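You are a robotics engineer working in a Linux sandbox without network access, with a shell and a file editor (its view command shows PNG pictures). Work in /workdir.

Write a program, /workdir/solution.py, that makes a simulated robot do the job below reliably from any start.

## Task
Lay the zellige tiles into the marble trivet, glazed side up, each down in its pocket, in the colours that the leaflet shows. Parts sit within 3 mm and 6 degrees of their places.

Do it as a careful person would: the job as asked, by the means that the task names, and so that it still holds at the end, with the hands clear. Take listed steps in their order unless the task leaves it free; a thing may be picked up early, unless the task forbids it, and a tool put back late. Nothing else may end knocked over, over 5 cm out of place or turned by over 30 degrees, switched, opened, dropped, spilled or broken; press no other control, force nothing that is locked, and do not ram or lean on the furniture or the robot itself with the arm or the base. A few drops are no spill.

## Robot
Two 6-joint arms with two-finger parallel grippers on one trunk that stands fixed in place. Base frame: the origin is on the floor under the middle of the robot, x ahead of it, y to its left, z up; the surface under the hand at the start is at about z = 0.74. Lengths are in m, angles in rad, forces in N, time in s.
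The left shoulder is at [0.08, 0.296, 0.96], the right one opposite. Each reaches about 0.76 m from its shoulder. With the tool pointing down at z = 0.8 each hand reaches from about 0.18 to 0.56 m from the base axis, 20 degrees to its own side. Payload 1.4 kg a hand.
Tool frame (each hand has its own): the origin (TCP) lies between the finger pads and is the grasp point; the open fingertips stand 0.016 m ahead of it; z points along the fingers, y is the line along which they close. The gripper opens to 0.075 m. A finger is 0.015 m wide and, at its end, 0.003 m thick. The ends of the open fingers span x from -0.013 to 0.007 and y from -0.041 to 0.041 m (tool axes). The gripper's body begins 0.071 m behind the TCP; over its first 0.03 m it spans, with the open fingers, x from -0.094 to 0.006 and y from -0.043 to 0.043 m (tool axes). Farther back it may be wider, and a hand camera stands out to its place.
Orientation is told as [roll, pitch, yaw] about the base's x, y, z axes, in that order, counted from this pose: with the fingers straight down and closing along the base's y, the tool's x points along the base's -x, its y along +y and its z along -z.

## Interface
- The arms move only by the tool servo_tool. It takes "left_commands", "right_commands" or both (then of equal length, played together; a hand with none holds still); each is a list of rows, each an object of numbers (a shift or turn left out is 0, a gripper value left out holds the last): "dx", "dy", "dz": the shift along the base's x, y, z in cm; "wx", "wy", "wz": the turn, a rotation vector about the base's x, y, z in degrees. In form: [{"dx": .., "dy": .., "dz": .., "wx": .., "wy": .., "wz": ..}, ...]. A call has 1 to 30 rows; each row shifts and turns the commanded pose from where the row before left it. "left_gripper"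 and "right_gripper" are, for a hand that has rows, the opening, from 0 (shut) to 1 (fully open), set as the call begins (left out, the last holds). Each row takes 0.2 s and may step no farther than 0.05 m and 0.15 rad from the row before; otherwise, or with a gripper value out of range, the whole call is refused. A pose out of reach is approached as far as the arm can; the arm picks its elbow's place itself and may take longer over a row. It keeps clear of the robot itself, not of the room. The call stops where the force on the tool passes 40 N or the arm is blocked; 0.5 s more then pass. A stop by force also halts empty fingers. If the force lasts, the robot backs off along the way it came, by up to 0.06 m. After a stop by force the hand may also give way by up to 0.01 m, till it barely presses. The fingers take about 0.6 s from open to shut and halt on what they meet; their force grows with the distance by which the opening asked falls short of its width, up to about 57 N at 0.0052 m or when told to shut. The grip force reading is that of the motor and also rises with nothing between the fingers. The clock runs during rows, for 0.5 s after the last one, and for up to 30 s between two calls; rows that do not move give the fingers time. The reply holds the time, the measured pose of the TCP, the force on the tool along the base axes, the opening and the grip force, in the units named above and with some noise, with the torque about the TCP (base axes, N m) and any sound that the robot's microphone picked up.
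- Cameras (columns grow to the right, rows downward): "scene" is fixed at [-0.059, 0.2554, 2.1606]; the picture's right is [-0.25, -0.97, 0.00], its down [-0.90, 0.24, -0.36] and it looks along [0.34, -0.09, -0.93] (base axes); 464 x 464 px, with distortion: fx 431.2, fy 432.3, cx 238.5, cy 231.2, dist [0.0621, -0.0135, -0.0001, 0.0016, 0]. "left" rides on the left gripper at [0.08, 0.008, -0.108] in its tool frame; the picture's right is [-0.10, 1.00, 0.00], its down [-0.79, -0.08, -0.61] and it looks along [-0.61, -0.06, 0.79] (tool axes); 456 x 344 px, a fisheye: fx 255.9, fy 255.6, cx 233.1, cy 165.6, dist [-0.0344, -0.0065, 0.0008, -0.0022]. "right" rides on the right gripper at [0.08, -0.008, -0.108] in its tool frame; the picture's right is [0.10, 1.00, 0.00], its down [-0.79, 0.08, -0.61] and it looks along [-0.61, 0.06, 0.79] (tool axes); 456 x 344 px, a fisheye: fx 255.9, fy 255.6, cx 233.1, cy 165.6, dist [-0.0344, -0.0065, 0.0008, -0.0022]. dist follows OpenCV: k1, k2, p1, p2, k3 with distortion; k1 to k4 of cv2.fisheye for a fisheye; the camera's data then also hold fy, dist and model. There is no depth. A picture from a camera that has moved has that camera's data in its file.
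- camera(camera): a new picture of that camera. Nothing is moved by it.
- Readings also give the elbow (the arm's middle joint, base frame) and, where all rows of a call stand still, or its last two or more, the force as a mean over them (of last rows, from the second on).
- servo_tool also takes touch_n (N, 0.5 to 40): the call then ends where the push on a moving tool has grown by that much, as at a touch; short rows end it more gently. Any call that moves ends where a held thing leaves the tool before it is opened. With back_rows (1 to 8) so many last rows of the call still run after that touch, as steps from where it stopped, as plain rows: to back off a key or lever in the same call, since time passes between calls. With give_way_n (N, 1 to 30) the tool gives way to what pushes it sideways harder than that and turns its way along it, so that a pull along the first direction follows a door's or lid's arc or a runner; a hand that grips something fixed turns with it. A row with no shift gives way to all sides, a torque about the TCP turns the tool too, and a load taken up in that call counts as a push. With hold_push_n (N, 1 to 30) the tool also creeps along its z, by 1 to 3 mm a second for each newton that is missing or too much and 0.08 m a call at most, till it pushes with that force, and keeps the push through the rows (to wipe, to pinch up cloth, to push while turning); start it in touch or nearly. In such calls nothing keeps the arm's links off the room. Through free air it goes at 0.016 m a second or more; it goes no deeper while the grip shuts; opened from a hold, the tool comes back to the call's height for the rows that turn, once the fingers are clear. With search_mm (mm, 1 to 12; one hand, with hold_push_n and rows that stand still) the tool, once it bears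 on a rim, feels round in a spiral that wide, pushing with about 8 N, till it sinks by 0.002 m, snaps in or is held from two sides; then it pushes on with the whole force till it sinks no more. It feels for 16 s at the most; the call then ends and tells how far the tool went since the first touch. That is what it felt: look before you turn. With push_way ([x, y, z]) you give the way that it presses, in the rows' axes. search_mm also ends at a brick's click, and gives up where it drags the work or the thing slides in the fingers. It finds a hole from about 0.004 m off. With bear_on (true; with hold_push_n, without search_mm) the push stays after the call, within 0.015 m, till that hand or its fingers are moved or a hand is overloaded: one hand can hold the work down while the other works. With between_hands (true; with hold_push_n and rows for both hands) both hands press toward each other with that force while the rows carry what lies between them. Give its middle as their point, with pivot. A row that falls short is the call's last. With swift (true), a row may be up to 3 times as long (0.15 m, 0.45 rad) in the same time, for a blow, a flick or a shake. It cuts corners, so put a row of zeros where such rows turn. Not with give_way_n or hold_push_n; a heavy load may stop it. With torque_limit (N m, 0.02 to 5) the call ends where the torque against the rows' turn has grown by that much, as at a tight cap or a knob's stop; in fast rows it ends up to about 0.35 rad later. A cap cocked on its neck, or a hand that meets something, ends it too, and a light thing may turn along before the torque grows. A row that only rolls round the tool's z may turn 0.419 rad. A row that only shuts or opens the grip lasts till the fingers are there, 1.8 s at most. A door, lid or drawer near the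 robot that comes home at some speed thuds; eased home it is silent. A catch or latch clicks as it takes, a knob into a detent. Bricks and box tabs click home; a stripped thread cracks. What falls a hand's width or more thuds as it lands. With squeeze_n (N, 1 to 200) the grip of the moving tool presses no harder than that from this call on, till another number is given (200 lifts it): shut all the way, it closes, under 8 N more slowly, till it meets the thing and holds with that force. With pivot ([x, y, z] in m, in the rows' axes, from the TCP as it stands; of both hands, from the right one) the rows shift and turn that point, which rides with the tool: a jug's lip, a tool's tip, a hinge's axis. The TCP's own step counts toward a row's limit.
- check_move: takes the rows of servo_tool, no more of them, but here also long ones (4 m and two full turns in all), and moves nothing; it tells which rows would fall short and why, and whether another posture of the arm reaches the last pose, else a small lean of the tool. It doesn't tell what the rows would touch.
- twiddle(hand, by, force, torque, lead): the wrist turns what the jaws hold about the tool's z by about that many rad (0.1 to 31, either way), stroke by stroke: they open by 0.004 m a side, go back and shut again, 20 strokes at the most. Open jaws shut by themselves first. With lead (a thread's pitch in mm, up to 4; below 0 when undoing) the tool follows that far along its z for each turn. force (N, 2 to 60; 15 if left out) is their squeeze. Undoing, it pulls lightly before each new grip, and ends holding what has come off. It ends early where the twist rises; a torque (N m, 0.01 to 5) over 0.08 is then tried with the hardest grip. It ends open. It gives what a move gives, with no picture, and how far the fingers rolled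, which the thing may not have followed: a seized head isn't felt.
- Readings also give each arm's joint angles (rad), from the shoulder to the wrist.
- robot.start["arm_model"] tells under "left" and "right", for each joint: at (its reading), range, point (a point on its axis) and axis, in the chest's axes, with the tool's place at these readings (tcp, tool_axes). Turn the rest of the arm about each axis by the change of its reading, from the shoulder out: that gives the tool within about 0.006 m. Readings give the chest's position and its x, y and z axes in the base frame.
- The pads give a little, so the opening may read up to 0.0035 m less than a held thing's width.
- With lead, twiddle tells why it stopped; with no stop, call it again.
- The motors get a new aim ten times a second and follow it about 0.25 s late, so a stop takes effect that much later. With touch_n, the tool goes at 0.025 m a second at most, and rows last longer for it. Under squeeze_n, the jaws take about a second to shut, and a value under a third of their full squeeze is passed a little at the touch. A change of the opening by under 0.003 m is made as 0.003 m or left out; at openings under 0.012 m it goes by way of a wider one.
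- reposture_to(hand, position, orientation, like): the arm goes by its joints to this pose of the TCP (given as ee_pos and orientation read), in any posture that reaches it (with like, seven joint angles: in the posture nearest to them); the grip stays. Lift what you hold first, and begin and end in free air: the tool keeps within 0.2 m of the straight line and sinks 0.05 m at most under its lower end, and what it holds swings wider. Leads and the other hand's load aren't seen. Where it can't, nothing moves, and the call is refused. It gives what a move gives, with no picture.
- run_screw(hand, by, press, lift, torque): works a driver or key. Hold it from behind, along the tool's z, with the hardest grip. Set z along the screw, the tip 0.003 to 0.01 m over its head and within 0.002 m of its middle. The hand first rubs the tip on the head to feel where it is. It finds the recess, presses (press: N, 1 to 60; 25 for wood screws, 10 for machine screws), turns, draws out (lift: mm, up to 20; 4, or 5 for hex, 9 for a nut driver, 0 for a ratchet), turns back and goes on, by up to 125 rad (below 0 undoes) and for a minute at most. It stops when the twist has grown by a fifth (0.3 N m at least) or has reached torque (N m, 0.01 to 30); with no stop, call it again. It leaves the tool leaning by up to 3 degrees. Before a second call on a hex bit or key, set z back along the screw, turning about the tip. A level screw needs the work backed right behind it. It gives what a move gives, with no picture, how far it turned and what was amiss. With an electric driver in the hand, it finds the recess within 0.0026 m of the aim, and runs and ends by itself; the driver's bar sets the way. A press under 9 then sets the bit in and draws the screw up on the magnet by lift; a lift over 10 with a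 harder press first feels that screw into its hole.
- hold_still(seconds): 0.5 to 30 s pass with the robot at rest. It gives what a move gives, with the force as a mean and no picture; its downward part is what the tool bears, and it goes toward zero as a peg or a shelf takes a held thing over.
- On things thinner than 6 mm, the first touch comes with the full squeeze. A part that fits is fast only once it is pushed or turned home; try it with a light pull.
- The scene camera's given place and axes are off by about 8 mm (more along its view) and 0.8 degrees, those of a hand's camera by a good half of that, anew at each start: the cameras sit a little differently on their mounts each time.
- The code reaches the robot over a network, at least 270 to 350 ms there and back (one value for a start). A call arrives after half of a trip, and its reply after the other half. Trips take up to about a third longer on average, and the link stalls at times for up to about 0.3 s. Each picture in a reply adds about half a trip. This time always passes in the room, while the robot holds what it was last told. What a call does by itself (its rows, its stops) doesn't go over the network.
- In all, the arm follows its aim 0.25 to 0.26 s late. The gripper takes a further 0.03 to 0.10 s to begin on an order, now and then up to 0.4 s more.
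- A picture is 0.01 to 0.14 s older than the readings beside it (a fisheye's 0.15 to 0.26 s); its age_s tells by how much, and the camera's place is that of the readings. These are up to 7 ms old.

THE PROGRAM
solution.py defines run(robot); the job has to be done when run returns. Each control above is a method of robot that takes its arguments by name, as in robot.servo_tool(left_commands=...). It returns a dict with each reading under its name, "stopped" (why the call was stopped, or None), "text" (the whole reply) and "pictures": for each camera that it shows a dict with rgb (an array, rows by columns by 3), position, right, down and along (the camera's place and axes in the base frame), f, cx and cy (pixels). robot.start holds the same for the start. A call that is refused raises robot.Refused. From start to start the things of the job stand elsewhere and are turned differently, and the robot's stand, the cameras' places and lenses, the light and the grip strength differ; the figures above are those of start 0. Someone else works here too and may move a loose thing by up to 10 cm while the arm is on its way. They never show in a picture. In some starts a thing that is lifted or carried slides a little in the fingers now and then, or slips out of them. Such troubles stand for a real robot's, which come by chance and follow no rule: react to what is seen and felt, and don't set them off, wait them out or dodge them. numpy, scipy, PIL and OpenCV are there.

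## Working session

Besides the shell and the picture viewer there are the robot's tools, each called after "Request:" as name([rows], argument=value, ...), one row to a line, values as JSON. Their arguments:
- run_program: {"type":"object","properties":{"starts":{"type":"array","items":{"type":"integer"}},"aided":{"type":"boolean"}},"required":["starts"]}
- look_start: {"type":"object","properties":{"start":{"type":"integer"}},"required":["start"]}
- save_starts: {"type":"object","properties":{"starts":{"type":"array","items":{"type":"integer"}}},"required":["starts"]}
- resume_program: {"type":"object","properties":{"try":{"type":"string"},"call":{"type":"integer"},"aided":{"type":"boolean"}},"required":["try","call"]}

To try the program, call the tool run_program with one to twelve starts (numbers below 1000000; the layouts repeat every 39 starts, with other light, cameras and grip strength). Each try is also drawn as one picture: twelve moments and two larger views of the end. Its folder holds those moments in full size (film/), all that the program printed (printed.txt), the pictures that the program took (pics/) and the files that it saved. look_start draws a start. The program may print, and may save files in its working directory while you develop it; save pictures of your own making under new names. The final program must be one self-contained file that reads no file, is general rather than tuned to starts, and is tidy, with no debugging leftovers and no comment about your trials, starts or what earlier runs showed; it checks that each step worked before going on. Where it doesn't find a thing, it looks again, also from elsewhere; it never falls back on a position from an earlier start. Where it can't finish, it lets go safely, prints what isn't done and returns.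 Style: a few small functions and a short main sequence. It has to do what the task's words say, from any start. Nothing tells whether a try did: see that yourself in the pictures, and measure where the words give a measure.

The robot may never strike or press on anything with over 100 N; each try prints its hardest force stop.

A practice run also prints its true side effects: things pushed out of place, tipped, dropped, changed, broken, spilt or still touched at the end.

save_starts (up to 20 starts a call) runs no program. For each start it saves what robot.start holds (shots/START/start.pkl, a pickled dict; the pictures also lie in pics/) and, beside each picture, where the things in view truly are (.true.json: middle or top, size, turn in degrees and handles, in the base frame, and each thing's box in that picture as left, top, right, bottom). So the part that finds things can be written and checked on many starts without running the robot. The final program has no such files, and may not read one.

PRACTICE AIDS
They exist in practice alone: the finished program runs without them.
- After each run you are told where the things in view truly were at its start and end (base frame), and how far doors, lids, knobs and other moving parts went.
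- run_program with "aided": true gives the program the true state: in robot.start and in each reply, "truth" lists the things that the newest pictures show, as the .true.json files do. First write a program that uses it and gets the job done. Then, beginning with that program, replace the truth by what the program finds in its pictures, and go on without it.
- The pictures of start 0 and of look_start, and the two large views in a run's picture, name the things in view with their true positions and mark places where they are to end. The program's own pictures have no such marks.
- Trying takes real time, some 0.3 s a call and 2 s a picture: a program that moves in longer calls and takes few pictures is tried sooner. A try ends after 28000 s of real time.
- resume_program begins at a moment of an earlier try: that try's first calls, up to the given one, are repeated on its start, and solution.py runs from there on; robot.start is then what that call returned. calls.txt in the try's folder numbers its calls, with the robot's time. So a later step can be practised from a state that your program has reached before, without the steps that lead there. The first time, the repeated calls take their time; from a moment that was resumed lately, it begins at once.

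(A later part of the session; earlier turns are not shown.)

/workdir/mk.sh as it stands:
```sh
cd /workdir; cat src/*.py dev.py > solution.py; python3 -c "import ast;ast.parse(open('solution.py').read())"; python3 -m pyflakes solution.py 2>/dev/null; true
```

```bash
cd /workdir; cat src/e_plan.py; sed -n 1,290p src/f_job.py
```

```text
# ---------------------------------------------------------------- choosing grips

# The ways to hold each shape: the hand's heading on the tile, the width between the fingers, and whether that is firm.
HOLDS = {"petal": [(0, 30 * MM, True), (50.2 * DEG, 43.5 * MM, False), (-50.2 * DEG, 43.5 * MM, False)],
         "diamond": [(32.2 * DEG, 28.8 * MM, True), (-32.2 * DEG, 28.8 * MM, True)],
         "large star": [(22.5 * DEG, 49.5 * MM, True)], "small star": [(22.5 * DEG, 37 * MM, True)]}
LEANS = np.array([0, 10, 20, 27, 31, 34, 38, 42, 46, -10, -20]) * DEG


def tips_at(position, yaw, lean):
    """The tool pose that brings the lowest corners of the fingers down to a point."""
    return level(position, yaw) @ tool_pose(7 * MM * np.sin([lean, 0, abs(lean)]), 0, lean) @ pose(-TIP)


def can_work(arm, tool, floor=TRIVET_Z + PROUD):
    """Whether the arm reaches a pose and the space above it, with its hand clear of whatever is as high as the floor."""
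    return (tool[1, 3] * arm.side > -0.16 and apply(tool, np.r_[CAMERA_BOX, BODY_BOX])[:, 2].min() > floor + 4.5 * MM
            and arm.reaches(tool) and arm.reaches(shifted(tool, z=0.05)))


def clears_leaflet(tool):
    """The leaflet stands right behind the rearmost tiles and leans back."""
    x, _, z = apply(tool, BODY_BOX).T
    return tool[0, 3] < 0.46 or (x - tool[0, 3] < 0.75 * (z - TABLE_Z) + 10 * MM).all()


def nears_shelf(tool):
    """Close behind the rearmost tiles at the right, a shelf begins at the height of the wrist."""
    ahead, left, _ = apply(tool, (-TCP_ASIDE, 0, -TCP_AHEAD)) - tool[:3, 3]
    return tool[0, 3] > 0.5 and tool[1, 3] < -0.3 and ahead > -15 * MM and left < 40 * MM


def top_points(shape, T):
    rim = TILE_LINES[shape][0][:, 0]
    return apply(T, np.r_[rim, 0.6 * rim[::2]])


class Grip:
    """One way for one arm to hold a tile."""

    def __init__(self, arm, shape, heading, width, firm, lean):
        self.arm, self.width, self.firm, self.lean = arm, width, firm, lean
        self.bite = (8 if shape in SHAPES else 13) * MM  # how far the fingers reach down the tile's sides
        self.hold = tips_at((0, 0, -self.bite), heading, lean)  # the tool in the tile's frame
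        self.cost = 8 * (not firm) + (abs(lean - 8 * DEG) / (20 * DEG)) ** 3

    def room(self, T, obstacles):
        """The least gap between any of these points and the backs of the fingers, shut on a tile at T."""
        x, y, z = apply(inv(T @ self.hold), obstacles).T
        up = TIP[2] - z
        beside = (up > -2 * MM) & (x < 10 * MM) & (x > -9 * MM - 0.8 * up)
        return np.min(abs(y[beside]) - self.width / 2 - 2.6 * MM - 0.14 * up[beside], initial=1)

    def works(self, T, obstacles):
        tool = T @ self.hold
        under_camera = np.hypot(*(obstacles - apply(tool, CAMERA_BOX.mean(0)))[:, :2].T) < 75 * MM
        floor = obstacles[under_camera, 2].max(initial=T[2, 3] - MM)
        return can_work(self.arm, tool, floor) and clears_leaflet(tool) and self.room(T, obstacles) > 3 * MM

    def strain(self, T):
        """How near the arm comes to the ends of its reach and of its wrist's turns, to the shelf and to its mishaps."""
        tool = T @ self.hold
        *_, elbow, _, bend, roll = self.arm.joints(tool)[0]
        return 4 * max(0, 0.9 - elbow) + 0.3 * bend**2 + 0.1 * roll**2 + 3 * nears_shelf(tool) + 2.5 * self.arm.shyness(tool)


def options(grips, shape, T, obstacles):
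    """For each grip that works on a tile at T: its strain there, and the tile's pose that goes with it."""
    found = {grip: [(grip.strain(P), P) for P in alike(shape, T) if grip.works(P, obstacles)] for grip in grips}
    return {grip: min(rows, key=first) for grip, rows in found.items() if rows}


def cheapest(takes, puts):
    """Of the grips that work at both ends of a move, the best: cost, grip, and the tile's poses before and after."""
    moves = [(grip.cost + takes[grip][0] + puts[grip][0], grip, takes[grip][1], puts[grip][1]) for grip in takes if grip in puts]
    return min(moves, key=first, default=(99, None, None, None))


def slanting_view(arms, point):
    """An arm, and a pose from which its camera sees a point from close by at a slant."""
    views, slants = [], ((38, 55), (25, 55), (10, 40), (-5, 25), (42, 68))
    for arm, turn, aside, (lean, slant) in itertools.product(arms, np.arange(-90, 91, 30), (0, -0.05, 0.05), slants):
        tool = tips_at((0, aside, TRAVEL_Z), 0, lean * DEG)
        x, _, z = (tool @ arm.mount)[:3, 3]
        tool = shifted(tool, x=-x - (z - point[2]) * np.tan(slant * DEG))
        tool = level((*point[:2], 0), arm.heading_to(point) + turn * DEG) @ tool
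        if can_work(arm, tool) and can_work(arm, shifted(tool, x=-14 * MM)):
            cost = abs(turn) / 30 + 40 * abs(aside) - lean / 30 + abs(slant - 54) / 6 + 4 * (slant > 60) - arm.side * point[1]
            views.append((cost + 5 * arm.shyness(tool), arm, tool))
    if not views:
        raise Trouble("a tile lies out of reach")
    return min(views, key=first)[1:]


# ---------------------------------------------------------------- handling one tile

HOVER = 11 * MM  # over its seat, a tile is then just clear of the marble


def line_up(arm, locate, tolerance):
    """Moves the tool to a pose in free air, which locate finds anew in each view. Returns the last view and pose."""
    for attempt in range(10):
        view = arm.look()
        goal = locate(view)
        miss = step_to(goal, arm.tool)
        if np.hypot(*miss[:2]) + 20 * MM * abs(miss[5]) < tolerance + (0.18 * attempt) ** 2 * MM and abs(miss[2]) < 4 * MM:
            return view, goal
        arm.approach(goal)
    raise Trouble(f"the {arm.name} hand does not come to rest where it should")


def sink(arm, goal, up):
    """Lowers the tool, which is lined up over a goal, to the goal's height."""
    def over():
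        return (arm.tool - goal)[:3, 3] @ up

    arm.follow(arm.line(shifted(arm.aim, *(-over() * up)), 4 * MM), rest=1)
    if abs(over()) > 2 * MM:
        arm.steer(goal)
    if over() > 4 * MM:
        raise Trouble(f"the {arm.name} hand's fingers do not get down")


def feel_top(grip, tile):
    """Touches a level tile with the shut fingers, for its height."""
    touch = tile.pose @ pose((0, 0, grip.bite)) @ grip.hold
    touch[:2, 3] += 33 * MM * max(0, grip.lean - 0.5) * touch[:2, 0]  # fingers that lean far slide ahead as they bear
    grip.arm.travel(shifted(touch, z=22 * MM), rest=2, opening=0)
    grip.arm.steer(shifted(touch, z=8 * MM))
    grip.arm.push_down()
    height = grip.arm.tool[2, 3]
    if grip.arm.reply[grip.arm.name + "_contact_force"][2] < 4:  # friction in the joints may pass for a touch
        grip.arm.push_down(rows=6, force=9)
    higher = min(height, grip.arm.tool[2, 3]) - touch[2, 3]
    if abs(higher) > 9 * MM:
        raise Trouble(f"the {tile.name} is not felt where it was")
    tile.pose = shifted(tile.pose, z=higher + grip.arm.give)


def pick(grip, tile, obstacles):
    """Feels for the tile, lines the fingers up with it and shuts them on it."""
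    arm, lies_level = grip.arm, tilt_of(tile.pose) < 5 * DEG
    gap = np.clip(grip.room(tile.pose, obstacles) / 2, 3 * MM, 6 * MM)
    above = pose((0, 0, grip.bite + 6 * MM)) @ grip.hold
    if lies_level:
        feel_top(grip, tile)
        arm.rise(tile.pose[2, 3] + 20 * MM)
    else:
        arm.travel(shifted(tile.pose @ above, z=20 * MM))
    arm.follow([], rest=2, opening=grip.width + 2 * gap)
    arm.approach(tile.pose @ above)
    planned = tile.pose
    prior = near_to(planned, (5 * MM, 5 * MM, (0.25 if lies_level else 3) * MM), (0.2 * DEG, 0.2 * DEG, 10 * DEG))

    def locate(view):
        tile.pose, _, clear = search_tile(view, tile.shape, turned(tile.pose, 12 * DEG), 20, lambda T: prior)
        if clear < 0.45 or apart(tile.pose, planned) > 16 * MM:
            raise Trouble(f"the {tile.name} is not seen where it was")
        return tile.pose @ above

    line_up(arm, locate, min(gap / 2, 2.5 * MM))
    sink(arm, tile.pose @ grip.hold, tile.pose[:3, 2])
    load = Load(grip, tile)
    arm.follow([], rest=6, opening=0, squeeze_n=45)
    return load


class Load:
    """A tile between the fingers; held is its pose in the tool's frame."""

    def __init__(self, grip, tile):
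        self.grip, self.arm, self.tile, self.raised = grip, grip.arm, tile, 0.0
        x, _, z = (inv(self.arm.tool) @ tile.pose)[:3, 3]
        self.held = pose((x, 0, z), inv(grip.hold)[:3, :3])

    @property
    def pose(self):
        return self.arm.tool @ self.held

    def ray(self):
        """The way from the camera to the tile, along which a picture tells little about its place."""
        way = (self.pose - self.arm.tool @ self.arm.mount)[:3, 3]
        return way / np.linalg.norm(way)

    def overreach(self):
        """How far above its seat the tile is when the fingers come down on the marble."""
        return max(0, 7 * MM * np.sin(abs(self.grip.lean)) - apply(inv(self.held), TIP)[2] - PROUD)

    def is_held(self):
        return -4.5 * MM < self.arm.opening - self.grip.width < 1.5 * MM

    def check(self):
        if not self.is_held():
            raise Trouble(f"the {self.arm.name} hand does not hold the {self.tile.name}")

    def see(self, view, in_air=True):
        """Finds how the tile sits in the fingers, at its known distance from the camera, and hides it in the view."""
        self.check()
        shape, before, ray, to_tool = self.tile.shape, self.pose, self.ray(), inv(self.arm.tool)

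        def prior(T):
            moved = step_to(self.held, to_tool @ T) / (4 * MM, 0.5 * MM, 4 * MM, 0.2 * DEG, DEG, 0.2 * DEG)
            return np.r_[moved, (T - before)[:3, 3] @ ray / (0.15 * MM)]

        T, _, clear = search_tile(view, shape, [before], 12 if in_air else 2, lambda T: prior, foot=in_air)
        if clear > 0.4:
            self.held = to_tool @ T
        view.hide(apply(self.pose, np.concatenate([lifted(1.1 * OUTLINE[shape], z) for z in (0, -THICK)])))

    def foot_is_hidden(self, above, below):
        """Whether marble shows, in the second view, where the first one shows the tile's bare foot."""
        T = above.camera @ inv(self.arm.mount) @ self.held
        points = lines_in_sight(above, self.tile.shape, T)[:, 0]
        uv = above.pixels(apply(T, points[np.isclose(points[:, 2], -PROFILE[1, 1])] - (0, 0, 2.6 * MM)))
        return len(uv) > 3 and np.median((logs_of(sample(below.rgb, uv)) - logs_of(sample(above.rgb, uv)))[:, 2]) > 0.15

    def carry_over(self, goal):
        self.arm.travel(shifted(goal, z=26 * MM) @ inv(self.held), rest=2)
        self.arm.approach(shifted(goal, z=HOVER + 2 * MM) @ inv(self.held))

    def insert(self, seat_in, attempt):
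        """Lowers the tile into the seat that seat_in finds in a view. Returns whether it went in."""
        def locate(view):
            self.see(view)
            return shifted(seat_in(view), z=HOVER) @ inv(self.held)

        above, _ = line_up(self.arm, locate, 0.9 * MM)
        self.arm.push_down(force=6 + attempt)
        below = self.arm.look()
        sunk = self.foot_is_hidden(above, below)
        self.see(below, in_air=False)
        miss, ray, overreach = (self.pose - seat_in(below))[:3, 3], self.ray(), self.overreach()
        miss[2] -= overreach
        if np.linalg.norm(np.cross(miss, ray)) < 3 * MM and miss[2] < (4.5 if sunk else 1 + 0.4 * attempt) * MM:
            self.arm.give += 0.3 * np.clip(self.raised - miss @ ray * ray[2], -4 * MM, 4 * MM)
            return True
        if not sunk and miss[2] > 1.5 * MM:  # it stands on the marble, which tells its distance from the camera
            move = ray * np.clip(0.8 * (7 * MM - overreach - miss[2]) / ray[2], -4 * MM, 4 * MM)
            self.held, self.raised = inv(self.arm.tool) @ shifted(self.pose, *move), self.raised + move[2]
        return False


def let_go(arm):
    arm.follow([shifted(arm.aim, z=3 * MM)], rest=3, opening=arm.opening + 8 * MM)
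    arm.rise(rest=3)


# ---------------------------------------------------------------- the job

SURVEY = [(0.27, 0.46, 0.94, -10), (0.42, 0.46, 0.90, 0), (0.53, 0.46, 0.895, 20),
          (0.53, 0.14, 0.895, 20), (0.42, 0.14, 0.90, 0), (0.27, 0.14, 0.94, -10)]
# Where the marble can be held between its rim and an empty pocket: the place, the hand's heading, and the width.
HANDLES = ([((177 * MM * s, 0), np.pi / 2, 16 * MM) for s in (1, -1)]
           + [((72 * MM * s, 111.5 * MM * t), 0, 53 * MM) for s in (1, -1) for t in (1, -1)])
NOTHING = np.zeros((1, 3))
PATIENCE = 7  # setbacks in a row after which a kind of tile is given up


class Job:
    def __init__(self, robot):
        self.arms = [Arm(robot, "left"), Arm(robot, "right")]
        self.grips = {shape: [Grip(arm, shape, *hold, lean) for arm in self.arms for lean in LEANS
                              for hold in HOLDS[shape.removeprefix("overturned ")]] for shape in OUTLINE}
        self.pockets, self.tiles, self.doubted, self.places = all_pockets(), [], [], []
        self.trivet = self.trivet_at_first = self.load = self.kind = None
        self.troubles, self.setbacks = 0, collections.Counter()

    def use(self, arm):
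        for other in self.arms:
            if other is not arm:
                other.park()
        return arm

    def empty(self, kind=None):
        return [pocket for pocket in self.pockets if not pocket.filled and kind in (None, pocket.kind)]

    def to_do(self):
        return [pocket for pocket in self.empty() if self.setbacks[pocket.kind] < PATIENCE and self.puts(pocket)]

    def laid_points(self):
        return np.concatenate([NOTHING] + [top_points(p.shape, self.trivet @ p.seat) for p in self.pockets if p.filled])

    def obstacles(self, but=None):
        rim = apply(self.trivet, polygon_edges(lifted(RIM), 4 * MM)[:, 0])
        return np.concatenate([rim, self.laid_points()] + [top_points(t.shape, t.pose) for t in self.tiles if t is not but])

    def takes(self, tile):
        return options(self.grips[tile.shape], tile.shape, tile.pose, self.obstacles(tile))

    def puts(self, pocket, trivet=None):
        seat = (self.trivet if trivet is None else trivet) @ pocket.seat
        return options([grip for grip in self.grips[pocket.shape] if grip.firm], pocket.shape, seat, self.laid_points())

    # ------------------------------------------------------------ looking

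    def get_bearings(self):
        """Finds the trivet, and on it the errors of both arms."""
        for arm in self.arms:
            arm.reset(arm.parked)
        for x, arm in itertools.product((0.38, 0.45, 0.3), self.arms):
            self.use(arm).travel(tool_pose((x, 0.1 * arm.side, 0.94), -20 * DEG * arm.side, 10 * DEG))
            trivet, share = find_trivet(arm.look(), self.pockets)
            if share > 0.75:
                self.trivet = calibrate({arm: study_trivet(self.use(arm), trivet) for arm in self.arms}, trivet)
                return
        raise Trouble("the trivet was not found")

    def survey(self):
        """Looks over the whole worktop, after each trouble from other places, for the trivet and the tiles."""
        views, aside = [], (0, 0.035, -0.035)[self.troubles % 3]
        for arm in self.arms:
            for x, y, z, lean in SURVEY:
                self.use(arm).travel(tool_pose((x, y * arm.side + aside, z), 0, lean * DEG), rest=5, opening=14 * MM)
                views.append(arm.look())
        self.locate_trivet(best_views(views, self.trivet[:3, 3]))
        self.check_laid(views)
        self.find_tiles(views)

    def locate_trivet(self, views):
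        T, share = fit_trivet(views, self.trivet, self.pockets, (8, 5, 3, 2.5))
        if share < 0.5:
            guesses = [facing_as(guess, self.trivet) for guess in trivet_guesses(views[0])]
            T, share = best_fit(fit_trivet(views, guess, self.pockets, (8, 5, 3, 2.5)) for guess in guesses)
        if share < 0.45:
            raise Trouble("the trivet was not found again")
        self.trivet = level((*T[:2, 3], TRIVET_Z), yaw_of(T))

    def trivet_in(self, view):
        """The trivet's pose as one view shows it, which leaves out the errors of that arm."""
        T, share = search_trivet(view, self.trivet, self.pockets)
        if share < 0.4:
            raise Trouble("the trivet is not where it was")
        return T

    def check_laid(self, views):
        trivet_in = functools.cache(lambda view: search_trivet(view, self.trivet, self.pockets)[0])
        for pocket in self.pockets:
            best = best_views(views, (self.trivet @ pocket.seat)[:3, 3])
            pocket.filled = pocket.filled and any(offset_in(view, pocket, trivet_in(view)) < 4.5 * MM for view in best)

    def find_tiles(self, views):
        """Takes as loose tiles the likeliest finds of each kind, as many as there are empty pockets."""
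        finds = []
        for colour, spots in glaze_spots(views, self.trivet).items():
            laid = [self.trivet @ p.seat for p in self.pockets if p.filled and p.colour == colour]
            for spot in [s for s in spots if s[0] < 0.72 and all(apart(pose(s), T) > 20 * MM for T in laid)][:24]:
                tile, sure = identify(best_views(views, spot), colour, spot)
                doubts = sum(t.colour == colour and apart(t.pose, pose(spot)) < 20 * MM for t in self.doubted)
                finds.append((sure * 0.6 ** (doubts + (colour == "black" and outside(self.trivet, spot) < 0)), tile))
        self.tiles = []
        for sure, tile in sorted(finds, key=first, reverse=True):
            if sure > 0.04 and self.lacks(tile) and all(apart(tile.pose, t.pose) > 25 * MM for t in self.tiles):
                self.tiles.append(tile)

    def lacks(self, tile):
        """Whether fewer loose tiles like this one are known than there are empty pockets for them."""
        def count(things):
            return sum(thing.shape in tile.shape and tile.colour in ("bare", thing.colour) for thing in things)

        return count(self.tiles) < count(self.empty())

    def study(self, tile):
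        """Looks closely at a tile that seemed loose; it may turn out to be laid."""
        arm, tool = slanting_view(self.arms, tile.pose[:3, 3])
        self.use(arm).travel(tool, opening=FULL_OPENING)
        view = arm.look()
        for pocket in self.empty(tile.kind):
            if apart(self.trivet @ pocket.seat, tile.pose) < 15 * MM and is_laid(view, pocket, self.trivet_in(view)):
                pocket.filled = True
                return self.tiles.remove(tile)
        T, clear = close_fit(view, tile)
        sunk = outside(self.trivet, T[:3, 3]) < 0 and T[2, 3] < TRIVET_Z + 5 * MM
        if clear < 0.45 or sunk or apart(T, tile.pose) > 28 * MM:
            self.doubted.append(tile)
            raise Trouble(f"the {tile.name} is not where it seemed to be")
        tile.pose, tile.studied = T, True
        if tilt_of(T) > 60 * DEG:
            self.topple(tile)
            raise Trouble(f"the {tile.name} stood on its side")

    # ------------------------------------------------------------ moving tiles
```

```bash
cd /workdir; sed -n 291,540p src/f_job.py; cat dev.py; cat tr.sh; cat fin.py
```

```text
    def topple(self, tile):
        """Tips a tile that stands on its side over onto its back."""
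        glazed = tile.pose if tile.shape in SHAPES else tile.pose @ OVER
        middle, back = apply(glazed, (0, 0, -THICK / 2)) + (0, 0, 2 * MM), -glazed[:3, 2] * (1, 1, 0)
        for arm, lean in itertools.product(sorted(self.arms, key=lambda arm: -arm.side * middle[1]), (20, 10, 34, 0)):
            start, end = (tips_at(middle + way * MM * back, arm.heading_to(middle), lean * DEG) for way in (-32, 18))
            if can_work(arm, start) and can_work(arm, end) and clears_leaflet(end):
                self.use(arm).travel(shifted(start, z=20 * MM), opening=0)
                arm.approach(start)
                return arm.steer(end)

    def take(self, grip, tile, T):
        self.use(grip.arm)
        tile.pose = T
        self.load = pick(grip, tile, self.obstacles(tile))
        self.load.check()
        self.tiles.remove(tile)
        if tilt_of(T) < 5 * DEG and outside(self.trivet, T[:3, 3]) > 0:
            self.places.append(tile.pose[:3, 3])

    def lay(self, seat, pocket):
        """Lays the held tile into a pocket and sees that it lies in it."""
        arm, local = self.load.arm, inv(self.trivet) @ seat
        for attempt in range(6):
            self.load.carry_over(seat)
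            if self.load.insert(lambda view: self.trivet_in(view) @ local, attempt):
                break
        else:
            raise Trouble(f"the {pocket.name} does not go down into its pocket")
        self.load = None
        let_go(arm)
        view = arm.look()
        pocket.filled = offset_in(view, pocket, self.trivet_in(view)) < 3.5 * MM
        if not pocket.filled:
            raise Trouble(f"the {pocket.name} does not lie in its pocket")
        self.setbacks[pocket.kind] = 0

    def set_down(self, spot):
        """Leaves the held tile level at a free spot."""
        load = self.load
        load.carry_over(spot)
        load.see(load.arm.look())
        load.arm.steer(shifted(spot, z=7 * MM) @ inv(load.held))
        load.arm.push_down()
        load.tile.pose, self.load = level(load.pose[:3, 3], yaw_of(load.pose)), None
        self.tiles.append(load.tile)
        let_go(load.arm)

    def is_free(self, point, obstacles):
        return np.hypot(*(obstacles - point)[:, :2].T).min() > 55 * MM and outside(self.trivet, point) > 0

    def free_spots(self, obstacles):
        """Places before the trivet, or where tiles have lain, that are well clear of everything."""
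        before = itertools.product((0.31, 0.27, 0.23), self.trivet[1, 3] + np.arange(-0.32, 0.33, 0.08), [TABLE_Z + THICK])
        return [spot for spot in [*before, *self.places] if self.is_free(spot, obstacles)]

    def detour(self, tile, takes):
        """The best move of a tile to a free spot, from where it can then be laid."""
        puts = [self.puts(pocket) for pocket in self.empty(tile.kind)]
        grips, obstacles, moves = set(takes).union(*puts), self.obstacles(tile), []
        for spot, yaw in itertools.product(self.free_spots(obstacles), np.arange(0, SYMMETRY[tile.shape], np.pi / 8)):
            there = options(grips, tile.shape, level(spot, yaw), obstacles)
            cost, grip, start, end = cheapest(takes, there)
            if grip:
                cost += min((cheapest(there, put)[0] for put in puts), default=0) + 12 * max(0, 0.29 - spot[0])
                moves.append((cost, grip, start, end))
        if not moves:
            raise Trouble(f"the {tile.name} cannot be moved")
        return min(moves, key=first)

    def set_aside(self, tile):
        self.setbacks[self.kind] += 1
        _, grip, start, end = self.detour(tile, self.takes(tile))
        self.take(grip, tile, start)
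        self.set_down(end)

    def tipping_poses(self, grip, obstacles):
        """Low poses over free spots, each with its cost, in which the hand leans so far back that its tile is past upright."""
        tipped = tool_pose((0, 0, 0), 0, max(grip.lean - 110 * DEG, -72 * DEG))
        for (x, y, _), heading in itertools.product(self.free_spots(obstacles), np.arange(0, 360, 30) * DEG):
            T = level((x, y, TRIVET_Z - lowest(tipped)), heading) @ tipped
            heel, wrist = apply(T, [(-0.094, 0, -0.071), (-TCP_ASIDE, 0, -TCP_AHEAD)])
            clear = max(x, heel[0]) < 0.5 and wrist[0] > 0.215 and self.is_free(heel, obstacles)
            if clear and grip.arm.reaches(T) and grip.arm.reaches(shifted(T, z=40 * MM)):
                yield np.abs(grip.arm.joints(T)[0][3:]).max() + 12 * max(0, 0.29 - x) + grip.arm.shyness(T), T

    def turn_over(self, tile):
        """Takes an overturned tile with the hand leaning forward, and lets it roll out with the hand leaning back."""
        takes, obstacles = self.takes(tile), self.obstacles(tile)
        for grip in sorted(takes, key=lambda grip: takes[grip][0] + 8 * (not grip.firm) + 6 * abs(grip.lean - 40 * DEG)):
            if poses := list(self.tipping_poses(grip, obstacles)):
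                _, tool = min(poses, key=first)
                self.take(grip, tile, takes[grip][1])
                grip.arm.travel(shifted(tool, z=40 * MM))
                grip.arm.steer(tool)
                grip.arm.follow([], rest=4, opening=FULL_OPENING)
                self.load = None
                return grip.arm.rise(0.88)

    def advance(self, kind):
        """Takes one step toward filling the pockets of a kind."""
        self.kind = kind
        strays = [tile for tile in self.tiles if tile.colour == "bare" or outside(self.trivet, tile.pose[:3, 3]) < 0]
        tiles = strays or [tile for tile in self.tiles if tile.kind == kind]
        unknown = [tile for tile in tiles if not tile.studied]
        if not tiles:
            raise Trouble(f"no loose {kind[1]} {kind[0]} was found")
        if unknown:
            return self.study(max(unknown, key=lambda tile: tile.pose[1, 3]))
        if strays and strays[0].colour == "bare":
            self.turn_over(strays[0])
            raise Trouble("a tile lay upside down")
        if strays:
            return self.set_aside(strays[0])
        pockets = [pocket for pocket in self.to_do() if pocket.kind == kind]
        puts = [self.puts(pocket) for pocket in pockets]
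        moves = [[cheapest(takes, put) for put in puts] for takes in map(self.takes, tiles)]
        pairs = zip(*linear_sum_assignment([[move[0] for move in row] for row in moves]))
        i, k = min(pairs, key=lambda pair: moves[pair[0]][pair[1]][0])
        _, grip, start, seat = moves[i][k]
        if not grip:
            return self.set_aside(tiles[i])
        self.take(grip, tiles[i], start)
        self.lay(seat, pockets[k])

    # ------------------------------------------------------------ bringing the trivet within reach

    def worst_cost(self, trivet):
        return max(min((grip.cost + strain for grip, (strain, _) in self.puts(pocket, trivet).items()), default=99)
                   for pocket in self.pockets)

    def handy_place(self):
        """A place, hardly off the trivet's own, at which no hand has to lean far for the farthest pockets."""
        goals = []
        for nearer, turn in itertools.product(np.array([30, 36, 43]) * MM, np.array([0, 13, -13, 25, -25]) * DEG):
            goal = stepped(self.trivet_at_first, np.array([-nearer, 0, 0, 0, 0, turn]))
            room = min((outside(goal, tile.pose[:3, 3]) for tile in self.tiles), default=1)
            if room > 30 * MM or not turn:
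                goals.append((self.worst_cost(goal) + 60 * nearer + 3 * abs(turn) + 40 * max(0, 60 * MM - room), goal))
        return min(goals, key=first)[1]

    def pinch(self, arm, goal):
        """Takes hold of the marble between the rim and an empty pocket at the arm's side. Returns the hold."""
        holds = []
        for (place, heading, width), flip, lean in itertools.product(HANDLES, (0, np.pi), LEANS):
            hold = tips_at((*place, -8 * MM), heading + flip, lean)
            T = self.trivet @ hold
            if T[1, 1] > 0.7 and arm.side * (T - self.trivet)[1, 3] > 0 and can_work(arm, T) and can_work(arm, goal @ hold):
                holds.append((abs(lean - 12 * DEG) + T[0, 3] + 0.15 * arm.shyness(T), hold, width))
        if not holds:
            raise Trouble("the trivet cannot be taken hold of")
        _, hold, width = min(holds, key=first)
        arm.travel(shifted(self.trivet @ hold, z=26 * MM), opening=width + 30 * MM)
        arm.approach(shifted(self.trivet @ hold, z=14 * MM))
        _, over = line_up(arm, lambda view: shifted(self.trivet_in(view) @ hold, z=14 * MM), 1.5 * MM)
        sink(arm, shifted(over, z=-14 * MM), np.array([0, 0, 1]))
        arm.follow([], rest=6, opening=0, squeeze_n=200)
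        if abs(arm.opening - width) > 7 * MM:
            raise Trouble(f"the {arm.name} hand does not hold the trivet")
        return inv(self.trivet) @ arm.tool

    def slide_trivet(self, goal, lift):
        """Both hands take some of the trivet's weight and slide it, for as long as their hold lasts."""
        self.use(None)
        holds = {arm: self.pinch(arm, goal) for arm in self.arms}
        start, step = self.trivet, step_to(self.trivet, goal)
        overhang = start[0, 3] - np.mean([arm.tool[0, 3] for arm in self.arms])
        step[1] += 0.4 * overhang * step_to(self.trivet_at_first, goal)[5]  # in a turn, the far end drags
        way = [pose((0, 0, lift / 2))] + [shifted(stepped(start, s * step), z=lift) @ inv(start) for s in np.linspace(0, 1, 11)]
        with contextlib.suppress(Trouble):
            play({arm: [motion @ arm.aim for motion in way] for arm in self.arms}, rest=2)
            play({arm: [shifted(arm.tool, z=-2 * MM)] for arm in self.arms}, rest=2)
        for arm, hold in holds.items():
            self.trivet = arm.tool @ inv(hold) if arm.opening > 10 * MM else self.trivet
        play({arm: [] for arm in self.arms}, rest=3, opening=max(arm.opening for arm in self.arms) + 20 * MM)
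        for arm in self.arms:
            arm.rise(0.85, rest=4)
        self.locate_trivet([arm.look() for arm in self.arms])

    def bring_within_reach(self):
        if self.trivet_at_first is None:
            self.trivet_at_first = self.trivet
        if self.worst_cost(self.trivet) < 3:
            return
        goal = self.handy_place()
        for lift in np.array([17, 20, 20, 22, 22]) * MM:
            if self.worst_cost(self.trivet) > self.worst_cost(goal) + 1.3:
                self.slide_trivet(goal, lift)

    # ------------------------------------------------------------ the whole

    def note_trouble(self):
        self.troubles += 1
        self.setbacks[self.kind] += 1
        for arm in self.arms:
            arm.mishaps.append(arm.tool)

    def free_hands(self):
        """Puts down what is still held, at a free spot if it can, and brings both hands up and clear."""
        if self.load and self.load.is_held():
            with contextlib.suppress(Trouble):
                self.set_down(self.detour(self.load.tile, {self.load.grip: (0, None)})[3])
        load, self.load = self.load, None
        if load and load.arm.opening > 10 * MM:
            with contextlib.suppress(Trouble):
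                load.arm.push_down(rows=24)
        for arm in self.arms:
            if apply(arm.tool, TIP)[2] < TRAVEL_Z - 15 * MM or load and load.arm is arm:
                with contextlib.suppress(Trouble):
                    let_go(arm)
        for arm in self.arms:
            arm.retreat()

    def work(self):
        """Does what is still to be done, from whatever state things are in, and sees afterwards that it is done."""
        if self.troubles:
            self.free_hands()
        if self.trivet is None:
            self.get_bearings()
        self.survey()
        if self.kind is None and self.setbacks[None] < PATIENCE:
            self.bring_within_reach()
        for _ in range(3):
            while pockets := self.to_do():
                self.advance(pockets[0].kind)
            self.survey()
            if not self.to_do():
                break


def run(robot):
    job = Job(robot)
    while job.troubles < 30:
        try:
            job.work()
            break
        except (Trouble, ValueError) as trouble:
            print("Looking again:", trouble)
            job.note_trouble()
    with contextlib.suppress(Trouble):
        job.free_hands()
        job.use(None)
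    print("Not laid:", ", ".join(pocket.name for pocket in job.empty()) or "nothing")


# ================= development hooks
import pickle, time, traceback, sys
np.set_printoptions(precision=1, suppress=True, linewidth=200)
U = np.array([1e3] * 3 + [1 / DEG] * 3)
LOG, VIEWS, STATE = [], [], {'calls': 0, 'troubles': 0, 'truth': None, 't': 0}
MAX_TROUBLES = 40
_out = open('trace.txt', 'w')
def say(*a): print(*a, file=_out, flush=True)
def wrapfn(owner, name, after=None, before=None):
    f = owner[name] if isinstance(owner, dict) else getattr(owner, name)
    def g(*a, **k):
        c = before(*a, **k) if before else None
        r = f(*a, **k)
        if after: after(r, c, *a, **k)
        return r
    owner.__setitem__(name, g) if isinstance(owner, dict) else setattr(owner, name, g)
def _look(v, c, arm):
    v.index = len(VIEWS); v.truth = STATE['truth']
    lens = dict(v.lens); lens['rgb'] = cv2.imencode('.png', np.asarray(v.lens['rgb']))[1]
    VIEWS.append(dict(lens=lens, camera=v.camera, tool=arm.tool, opening=arm.opening, white=arm.white, side=arm.side, reading=arm.reading,
                      truth=STATE['truth'], t=STATE['t'], call=STATE['calls'], who=sys._getframe(2).f_code.co_name))
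wrapfn(Arm, 'look', _look)
def P(T): return f"{T[:3,3]*1e3} y{yaw_of(T)/DEG:.0f} t{tilt_of(T)/DEG:.0f}"
def vs_truth(view, shape, T):
    c = apply(T, (0, 0, -.0085)); ts = [t for t in view.truth or [] if t['name'][:-5] in shape and np.linalg.norm(c - t['centre']) < .03]
    return f" err{(c - ts[0]['centre'])*1e3} tilt {tilt_of(T)/DEG:.0f}/{ts[0]['tilt']}" if ts else ''
def _fit(r, c, view, shape, guesses, *a, **k):
    who = sys._getframe(2).f_code.co_name; T = guesses[0]
    if who in ('locate', 'see') or who == 'offset_in' and sys._getframe(3).f_code.co_name == 'lay':
        LOG.append(dict(kind=who, view=view.index, shape=shape, guess=T, T=r[0], share=r[2]))
        say(f'    {who} v{view.index} {r[2]:.2f}', step_to(T, r[0]) * U, vs_truth(view, shape, r[0]))
wrapfn(globals(), 'search_tile', _fit)
def _tf(r, c, view, tile):
    LOG.append(dict(kind='study', view=view.index, shape=tile.shape, colour=tile.colour, guess=tile.pose, T=r[0], share=r[1]))
    say(f'  study v{view.index} {tile.colour} {tile.shape} {r[1]:.2f} {P(r[0])}', vs_truth(view, tile.shape, r[0]))
wrapfn(globals(), 'close_fit', _tf)
def _ft(r, c, views, T, pockets, *a, **k):
    if sys._getframe(2).f_code.co_name in ('search_trivet', 'locate_trivet'):
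        LOG.append(dict(kind='trivet', views=[v.index for v in views], guess=T, T=r[0], share=r[1], filled=[p.filled for p in pockets]))
        say(f'    trivet {r[1]:.2f}', step_to(T, r[0]) * U)
wrapfn(globals(), 'fit_trivet', _ft)
def _lu(arm, locate, tol):
    misses = []
    def loc(view):
        g = locate(view); misses.append(step_to(g, arm.tool)[[0, 1, 2, 5]] * U[[0, 1, 2, 5]]); return g
    try: return _line_up(arm, loc, tol)
    finally: say('   lined', len(misses), f'el{arm.joints(arm.tool)[0][2]:.2f}', *misses)
_line_up, line_up = line_up, _lu
def _ins(load, seat_in, attempt):
    seats = []
    def f(view): seats.append(seat_in(view)); STATE['pose'] = load.pose; return seats[-1]
    r = _insert(load, f, attempt); say('   insert', r, step_to(seats[-1], STATE['pose']) * U, 'sunk', STATE['sunk'], f'give {load.arm.give*1e3:.1f} raised {load.raised*1e3:.1f} bite {-apply(inv(load.held), TIP)[2]*1e3:.1f}', 'F', np.array(load.arm.reply[load.arm.name + '_contact_force']), f'w{load.arm.opening*1e3:.1f}')
    return r
_insert, Load.insert = Load.insert, _ins
wrapfn(Load, 'foot_is_hidden', lambda r, c, *a: STATE.__setitem__('sunk', r))
wrapfn(Job, 'pinch', lambda r, c, job, arm, goal: say(f'   pinch {arm.name} w{arm.opening*1e3:.1f} lean {tilt_of(arm.tool @ DOWN)/DEG:.0f}'))
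wrapfn(globals(), 'feel_top', lambda r, c, grip, tile: say('   felt', f'{(tile.pose[2, 3] - c) * 1e3:.1f}', 'F', grip.arm.reply[grip.arm.name + '_contact_force'][2]), lambda grip, tile: tile.pose[2, 3])
wrapfn(Job, 'take', lambda r, c, job, grip, tile, T: say(f'   width {grip.arm.opening*1e3:.1f} held', step_to(inv(grip.hold), job.load.held)[:3] * 1e3),
       lambda job, grip, tile, T: say(f"t={STATE['t']:.0f} call {STATE['calls']} {grip.arm.name} lean {grip.lean/DEG:.0f} w{grip.width*1e3:.0f} {tile.colour} {tile.shape} {P(T)}"))
wrapfn(Job, 'lay', None, lambda job, seat, pocket: say('    ->', pocket.name, P(seat)))
wrapfn(Job, 'set_down', None, lambda job, spot: say('    -> table', P(spot)))
def _sv(r, c, job):
    LOG.append(dict(kind='survey', views=list(range(c, len(VIEWS))), trivet=job.trivet, filled=[p.filled for p in job.pockets], tiles=[vars(t).copy() for t in job.tiles]))
    say('survey: loose', len(job.tiles), 'laid', 19 - len(job.empty()), 'trivet', P(job.trivet), 'call', STATE['calls'], f'v{c}')
    for t in job.tiles: say('      ', *t.kind[::-1], P(t.pose))
wrapfn(Job, 'survey', _sv, lambda job, *a, **k: len(VIEWS))
wrapfn(Job, 'slide_trivet', lambda r, c, job, goal, lift: say('slid', P(c), '->', P(job.trivet), 'goal', P(goal)), lambda job, goal, lift: job.trivet)
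wrapfn(Job, 'get_bearings', lambda r, c, job: say('bearings', P(job.trivet), [np.r_[a.errors[:6] / DEG, a.errors[6:9] * 1e3, a.errors[9:] / DEG] for a in job.arms]))
_T = Trouble.__init__
def _ti(self, *a):
    _T(self, *a); say('!! TROUBLE', *a, 'call', STATE['calls']); STATE['troubles'] += 1
    if STATE['troubles'] > MAX_TROUBLES: raise RuntimeError('too many troubles')
Trouble.__init__ = _ti
MOVES = []
_play = play
def play(paths, rest=0, opening=None, **options):
    try: _play(paths, rest, opening, **options)
    finally:
        f = sys._getframe(1); who = []
        while f and len(who) < 5: who.append(f.f_code.co_name); f = f.f_back
        for arm, path in paths.items():
            r = arm.reply
            MOVES.append(dict(call=STATE['calls'], side=arm.side, n=len(path), rest=rest, aim=arm.aim, tool=arm.tool, told=arm.told, reading=arm.reading, who=who, t=r['time'], goal=STATE.get('goal'),
                              force=r[arm.name + '_contact_force'], w=arm.opening, q=r[arm.name + '_joint angles'], text=r['text'], options=options))
wrapfn(Arm, 'steer', None, lambda arm, T, *a, **k: STATE.__setitem__('goal', T))
class Counted:
    def __init__(s, r): s._r = r; s.start = r.start; s.Refused = r.Refused
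    def __getattr__(s, n):
        f = getattr(s._r, n)
        def g(**k):
            STATE['calls'] += 1; r = f(**k)
            STATE['rows'] = len(k.get('left_commands', k.get('right_commands', [])))
            if n == 'camera': STATE['truth'] = r.get('truth')
            STATE['t'] = r.get('time', STATE['t'])
            return r
        return g
_run = run
def run(robot):
    try: _run(Counted(robot))
    except Exception: say(traceback.format_exc()); print(traceback.format_exc()[-200:])
    finally: pickle.dump((LOG, VIEWS), open('log.pkl', 'wb')); pickle.dump(MOVES, open('moves.pkl', 'wb'))
DROPS = []
_carry = Load.carry_over
def _co(load, goal):
    STATE['carries'] = STATE.get('carries', 0) + 1
    if STATE['carries'] in STATE.get('drops', ()):
        arm = load.arm; arm.rise(); T = shifted(goal, z=45 * MM) @ inv(load.held); path = arm.arc(T)
        k = max(1, len(path) - 2 - STATE['carries'] % 4)
        arm.follow(path[:k]); say('   DROP at', P(load.pose)); arm.follow(path[k:] + path[-1:] * 2, opening=arm.opening + 12 * MM); arm.follow([], rest=4, opening=0)
        STATE['troubles'] -= 1
        raise Trouble('dropped on purpose')
    _carry(load, goal)
Load.carry_over = _co
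_run2 = run
def run(robot):
    STATE['drops'] = next((d for p, d in DROPS if np.linalg.norm(np.subtract(p, robot.start['left_ee_pos'])) < 1e-3), ())
    STATE['flips'] = next((d for p, d in FLIPS if np.linalg.norm(np.subtract(p, robot.start['left_ee_pos'])) < 1e-3), [])
    _run2(robot)
FLIPS = []
_adv = Job.advance
def _advance(job, kind):
    if not STATE['flips']: return _adv(job, kind)
    kind = STATE['flips'].pop(); tile = min((t for t in job.tiles if t.kind == kind), key=lambda t: abs(t.pose[0, 3] - .45))
    job.study(tile); job.turn_over(tile)
    arm = min(job.arms, key=lambda a: a.tool[2, 3])
    job.tiles.append(Tile(tile.shape, 'bare', level((*arm.tool[:2, 3], .76), 0)))
    if not STATE['flips']: STATE['troubles'] -= 1; raise Trouble('flipped on purpose')
Job.advance = _advance
wrapfn(Job, 'turn_over', lambda r, c, job, tile: say('   turned over', tile.name, *[P(a.tool @ DOWN) for a in job.arms]))
# usage: tr.sh run [context lines]
grep -v '^       \|^    trivet' runs/$1/trace.txt | grep -B${2:-4} TROUBLE | cut -c1-${3:-200}
from off import *
import sys
ims=[]
for run in sys.argv[1:]:
    L,V=load(run); s=[l for l in L if l['kind']=='survey'][-1]; T=s['trivet']
    T=T@level((0,0,0),np.pi*(np.sin(yaw_of(T))<0))
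    a,b=np.meshgrid(np.arange(.2,-.2,-.001),np.arange(-.15,.15,.001)); g=apply(T,np.stack([a,b,a*0+.009],-1))
    best=np.zeros(a.shape); o=np.zeros(a.shape+(3,))
    for i in s['views']:
        v=mkview(V[i]); im,sh=v.from_above(v.rgb,g); q=quality(v,g)*sh; o[q>best]=im[q>best]; best=np.maximum(q,best)
    o=np.clip(o*200,0,255).astype(np.uint8); cv2.putText(o,run,(2,14),0,.5,(255,255,0),1); ims.append(o)
sheet(ims,4)
```

```bash
cd /workdir; sh mk.sh; ls runs | tail -5
```

```text
035_start56
035_start58
035_start82
035_start86
035_start91
```

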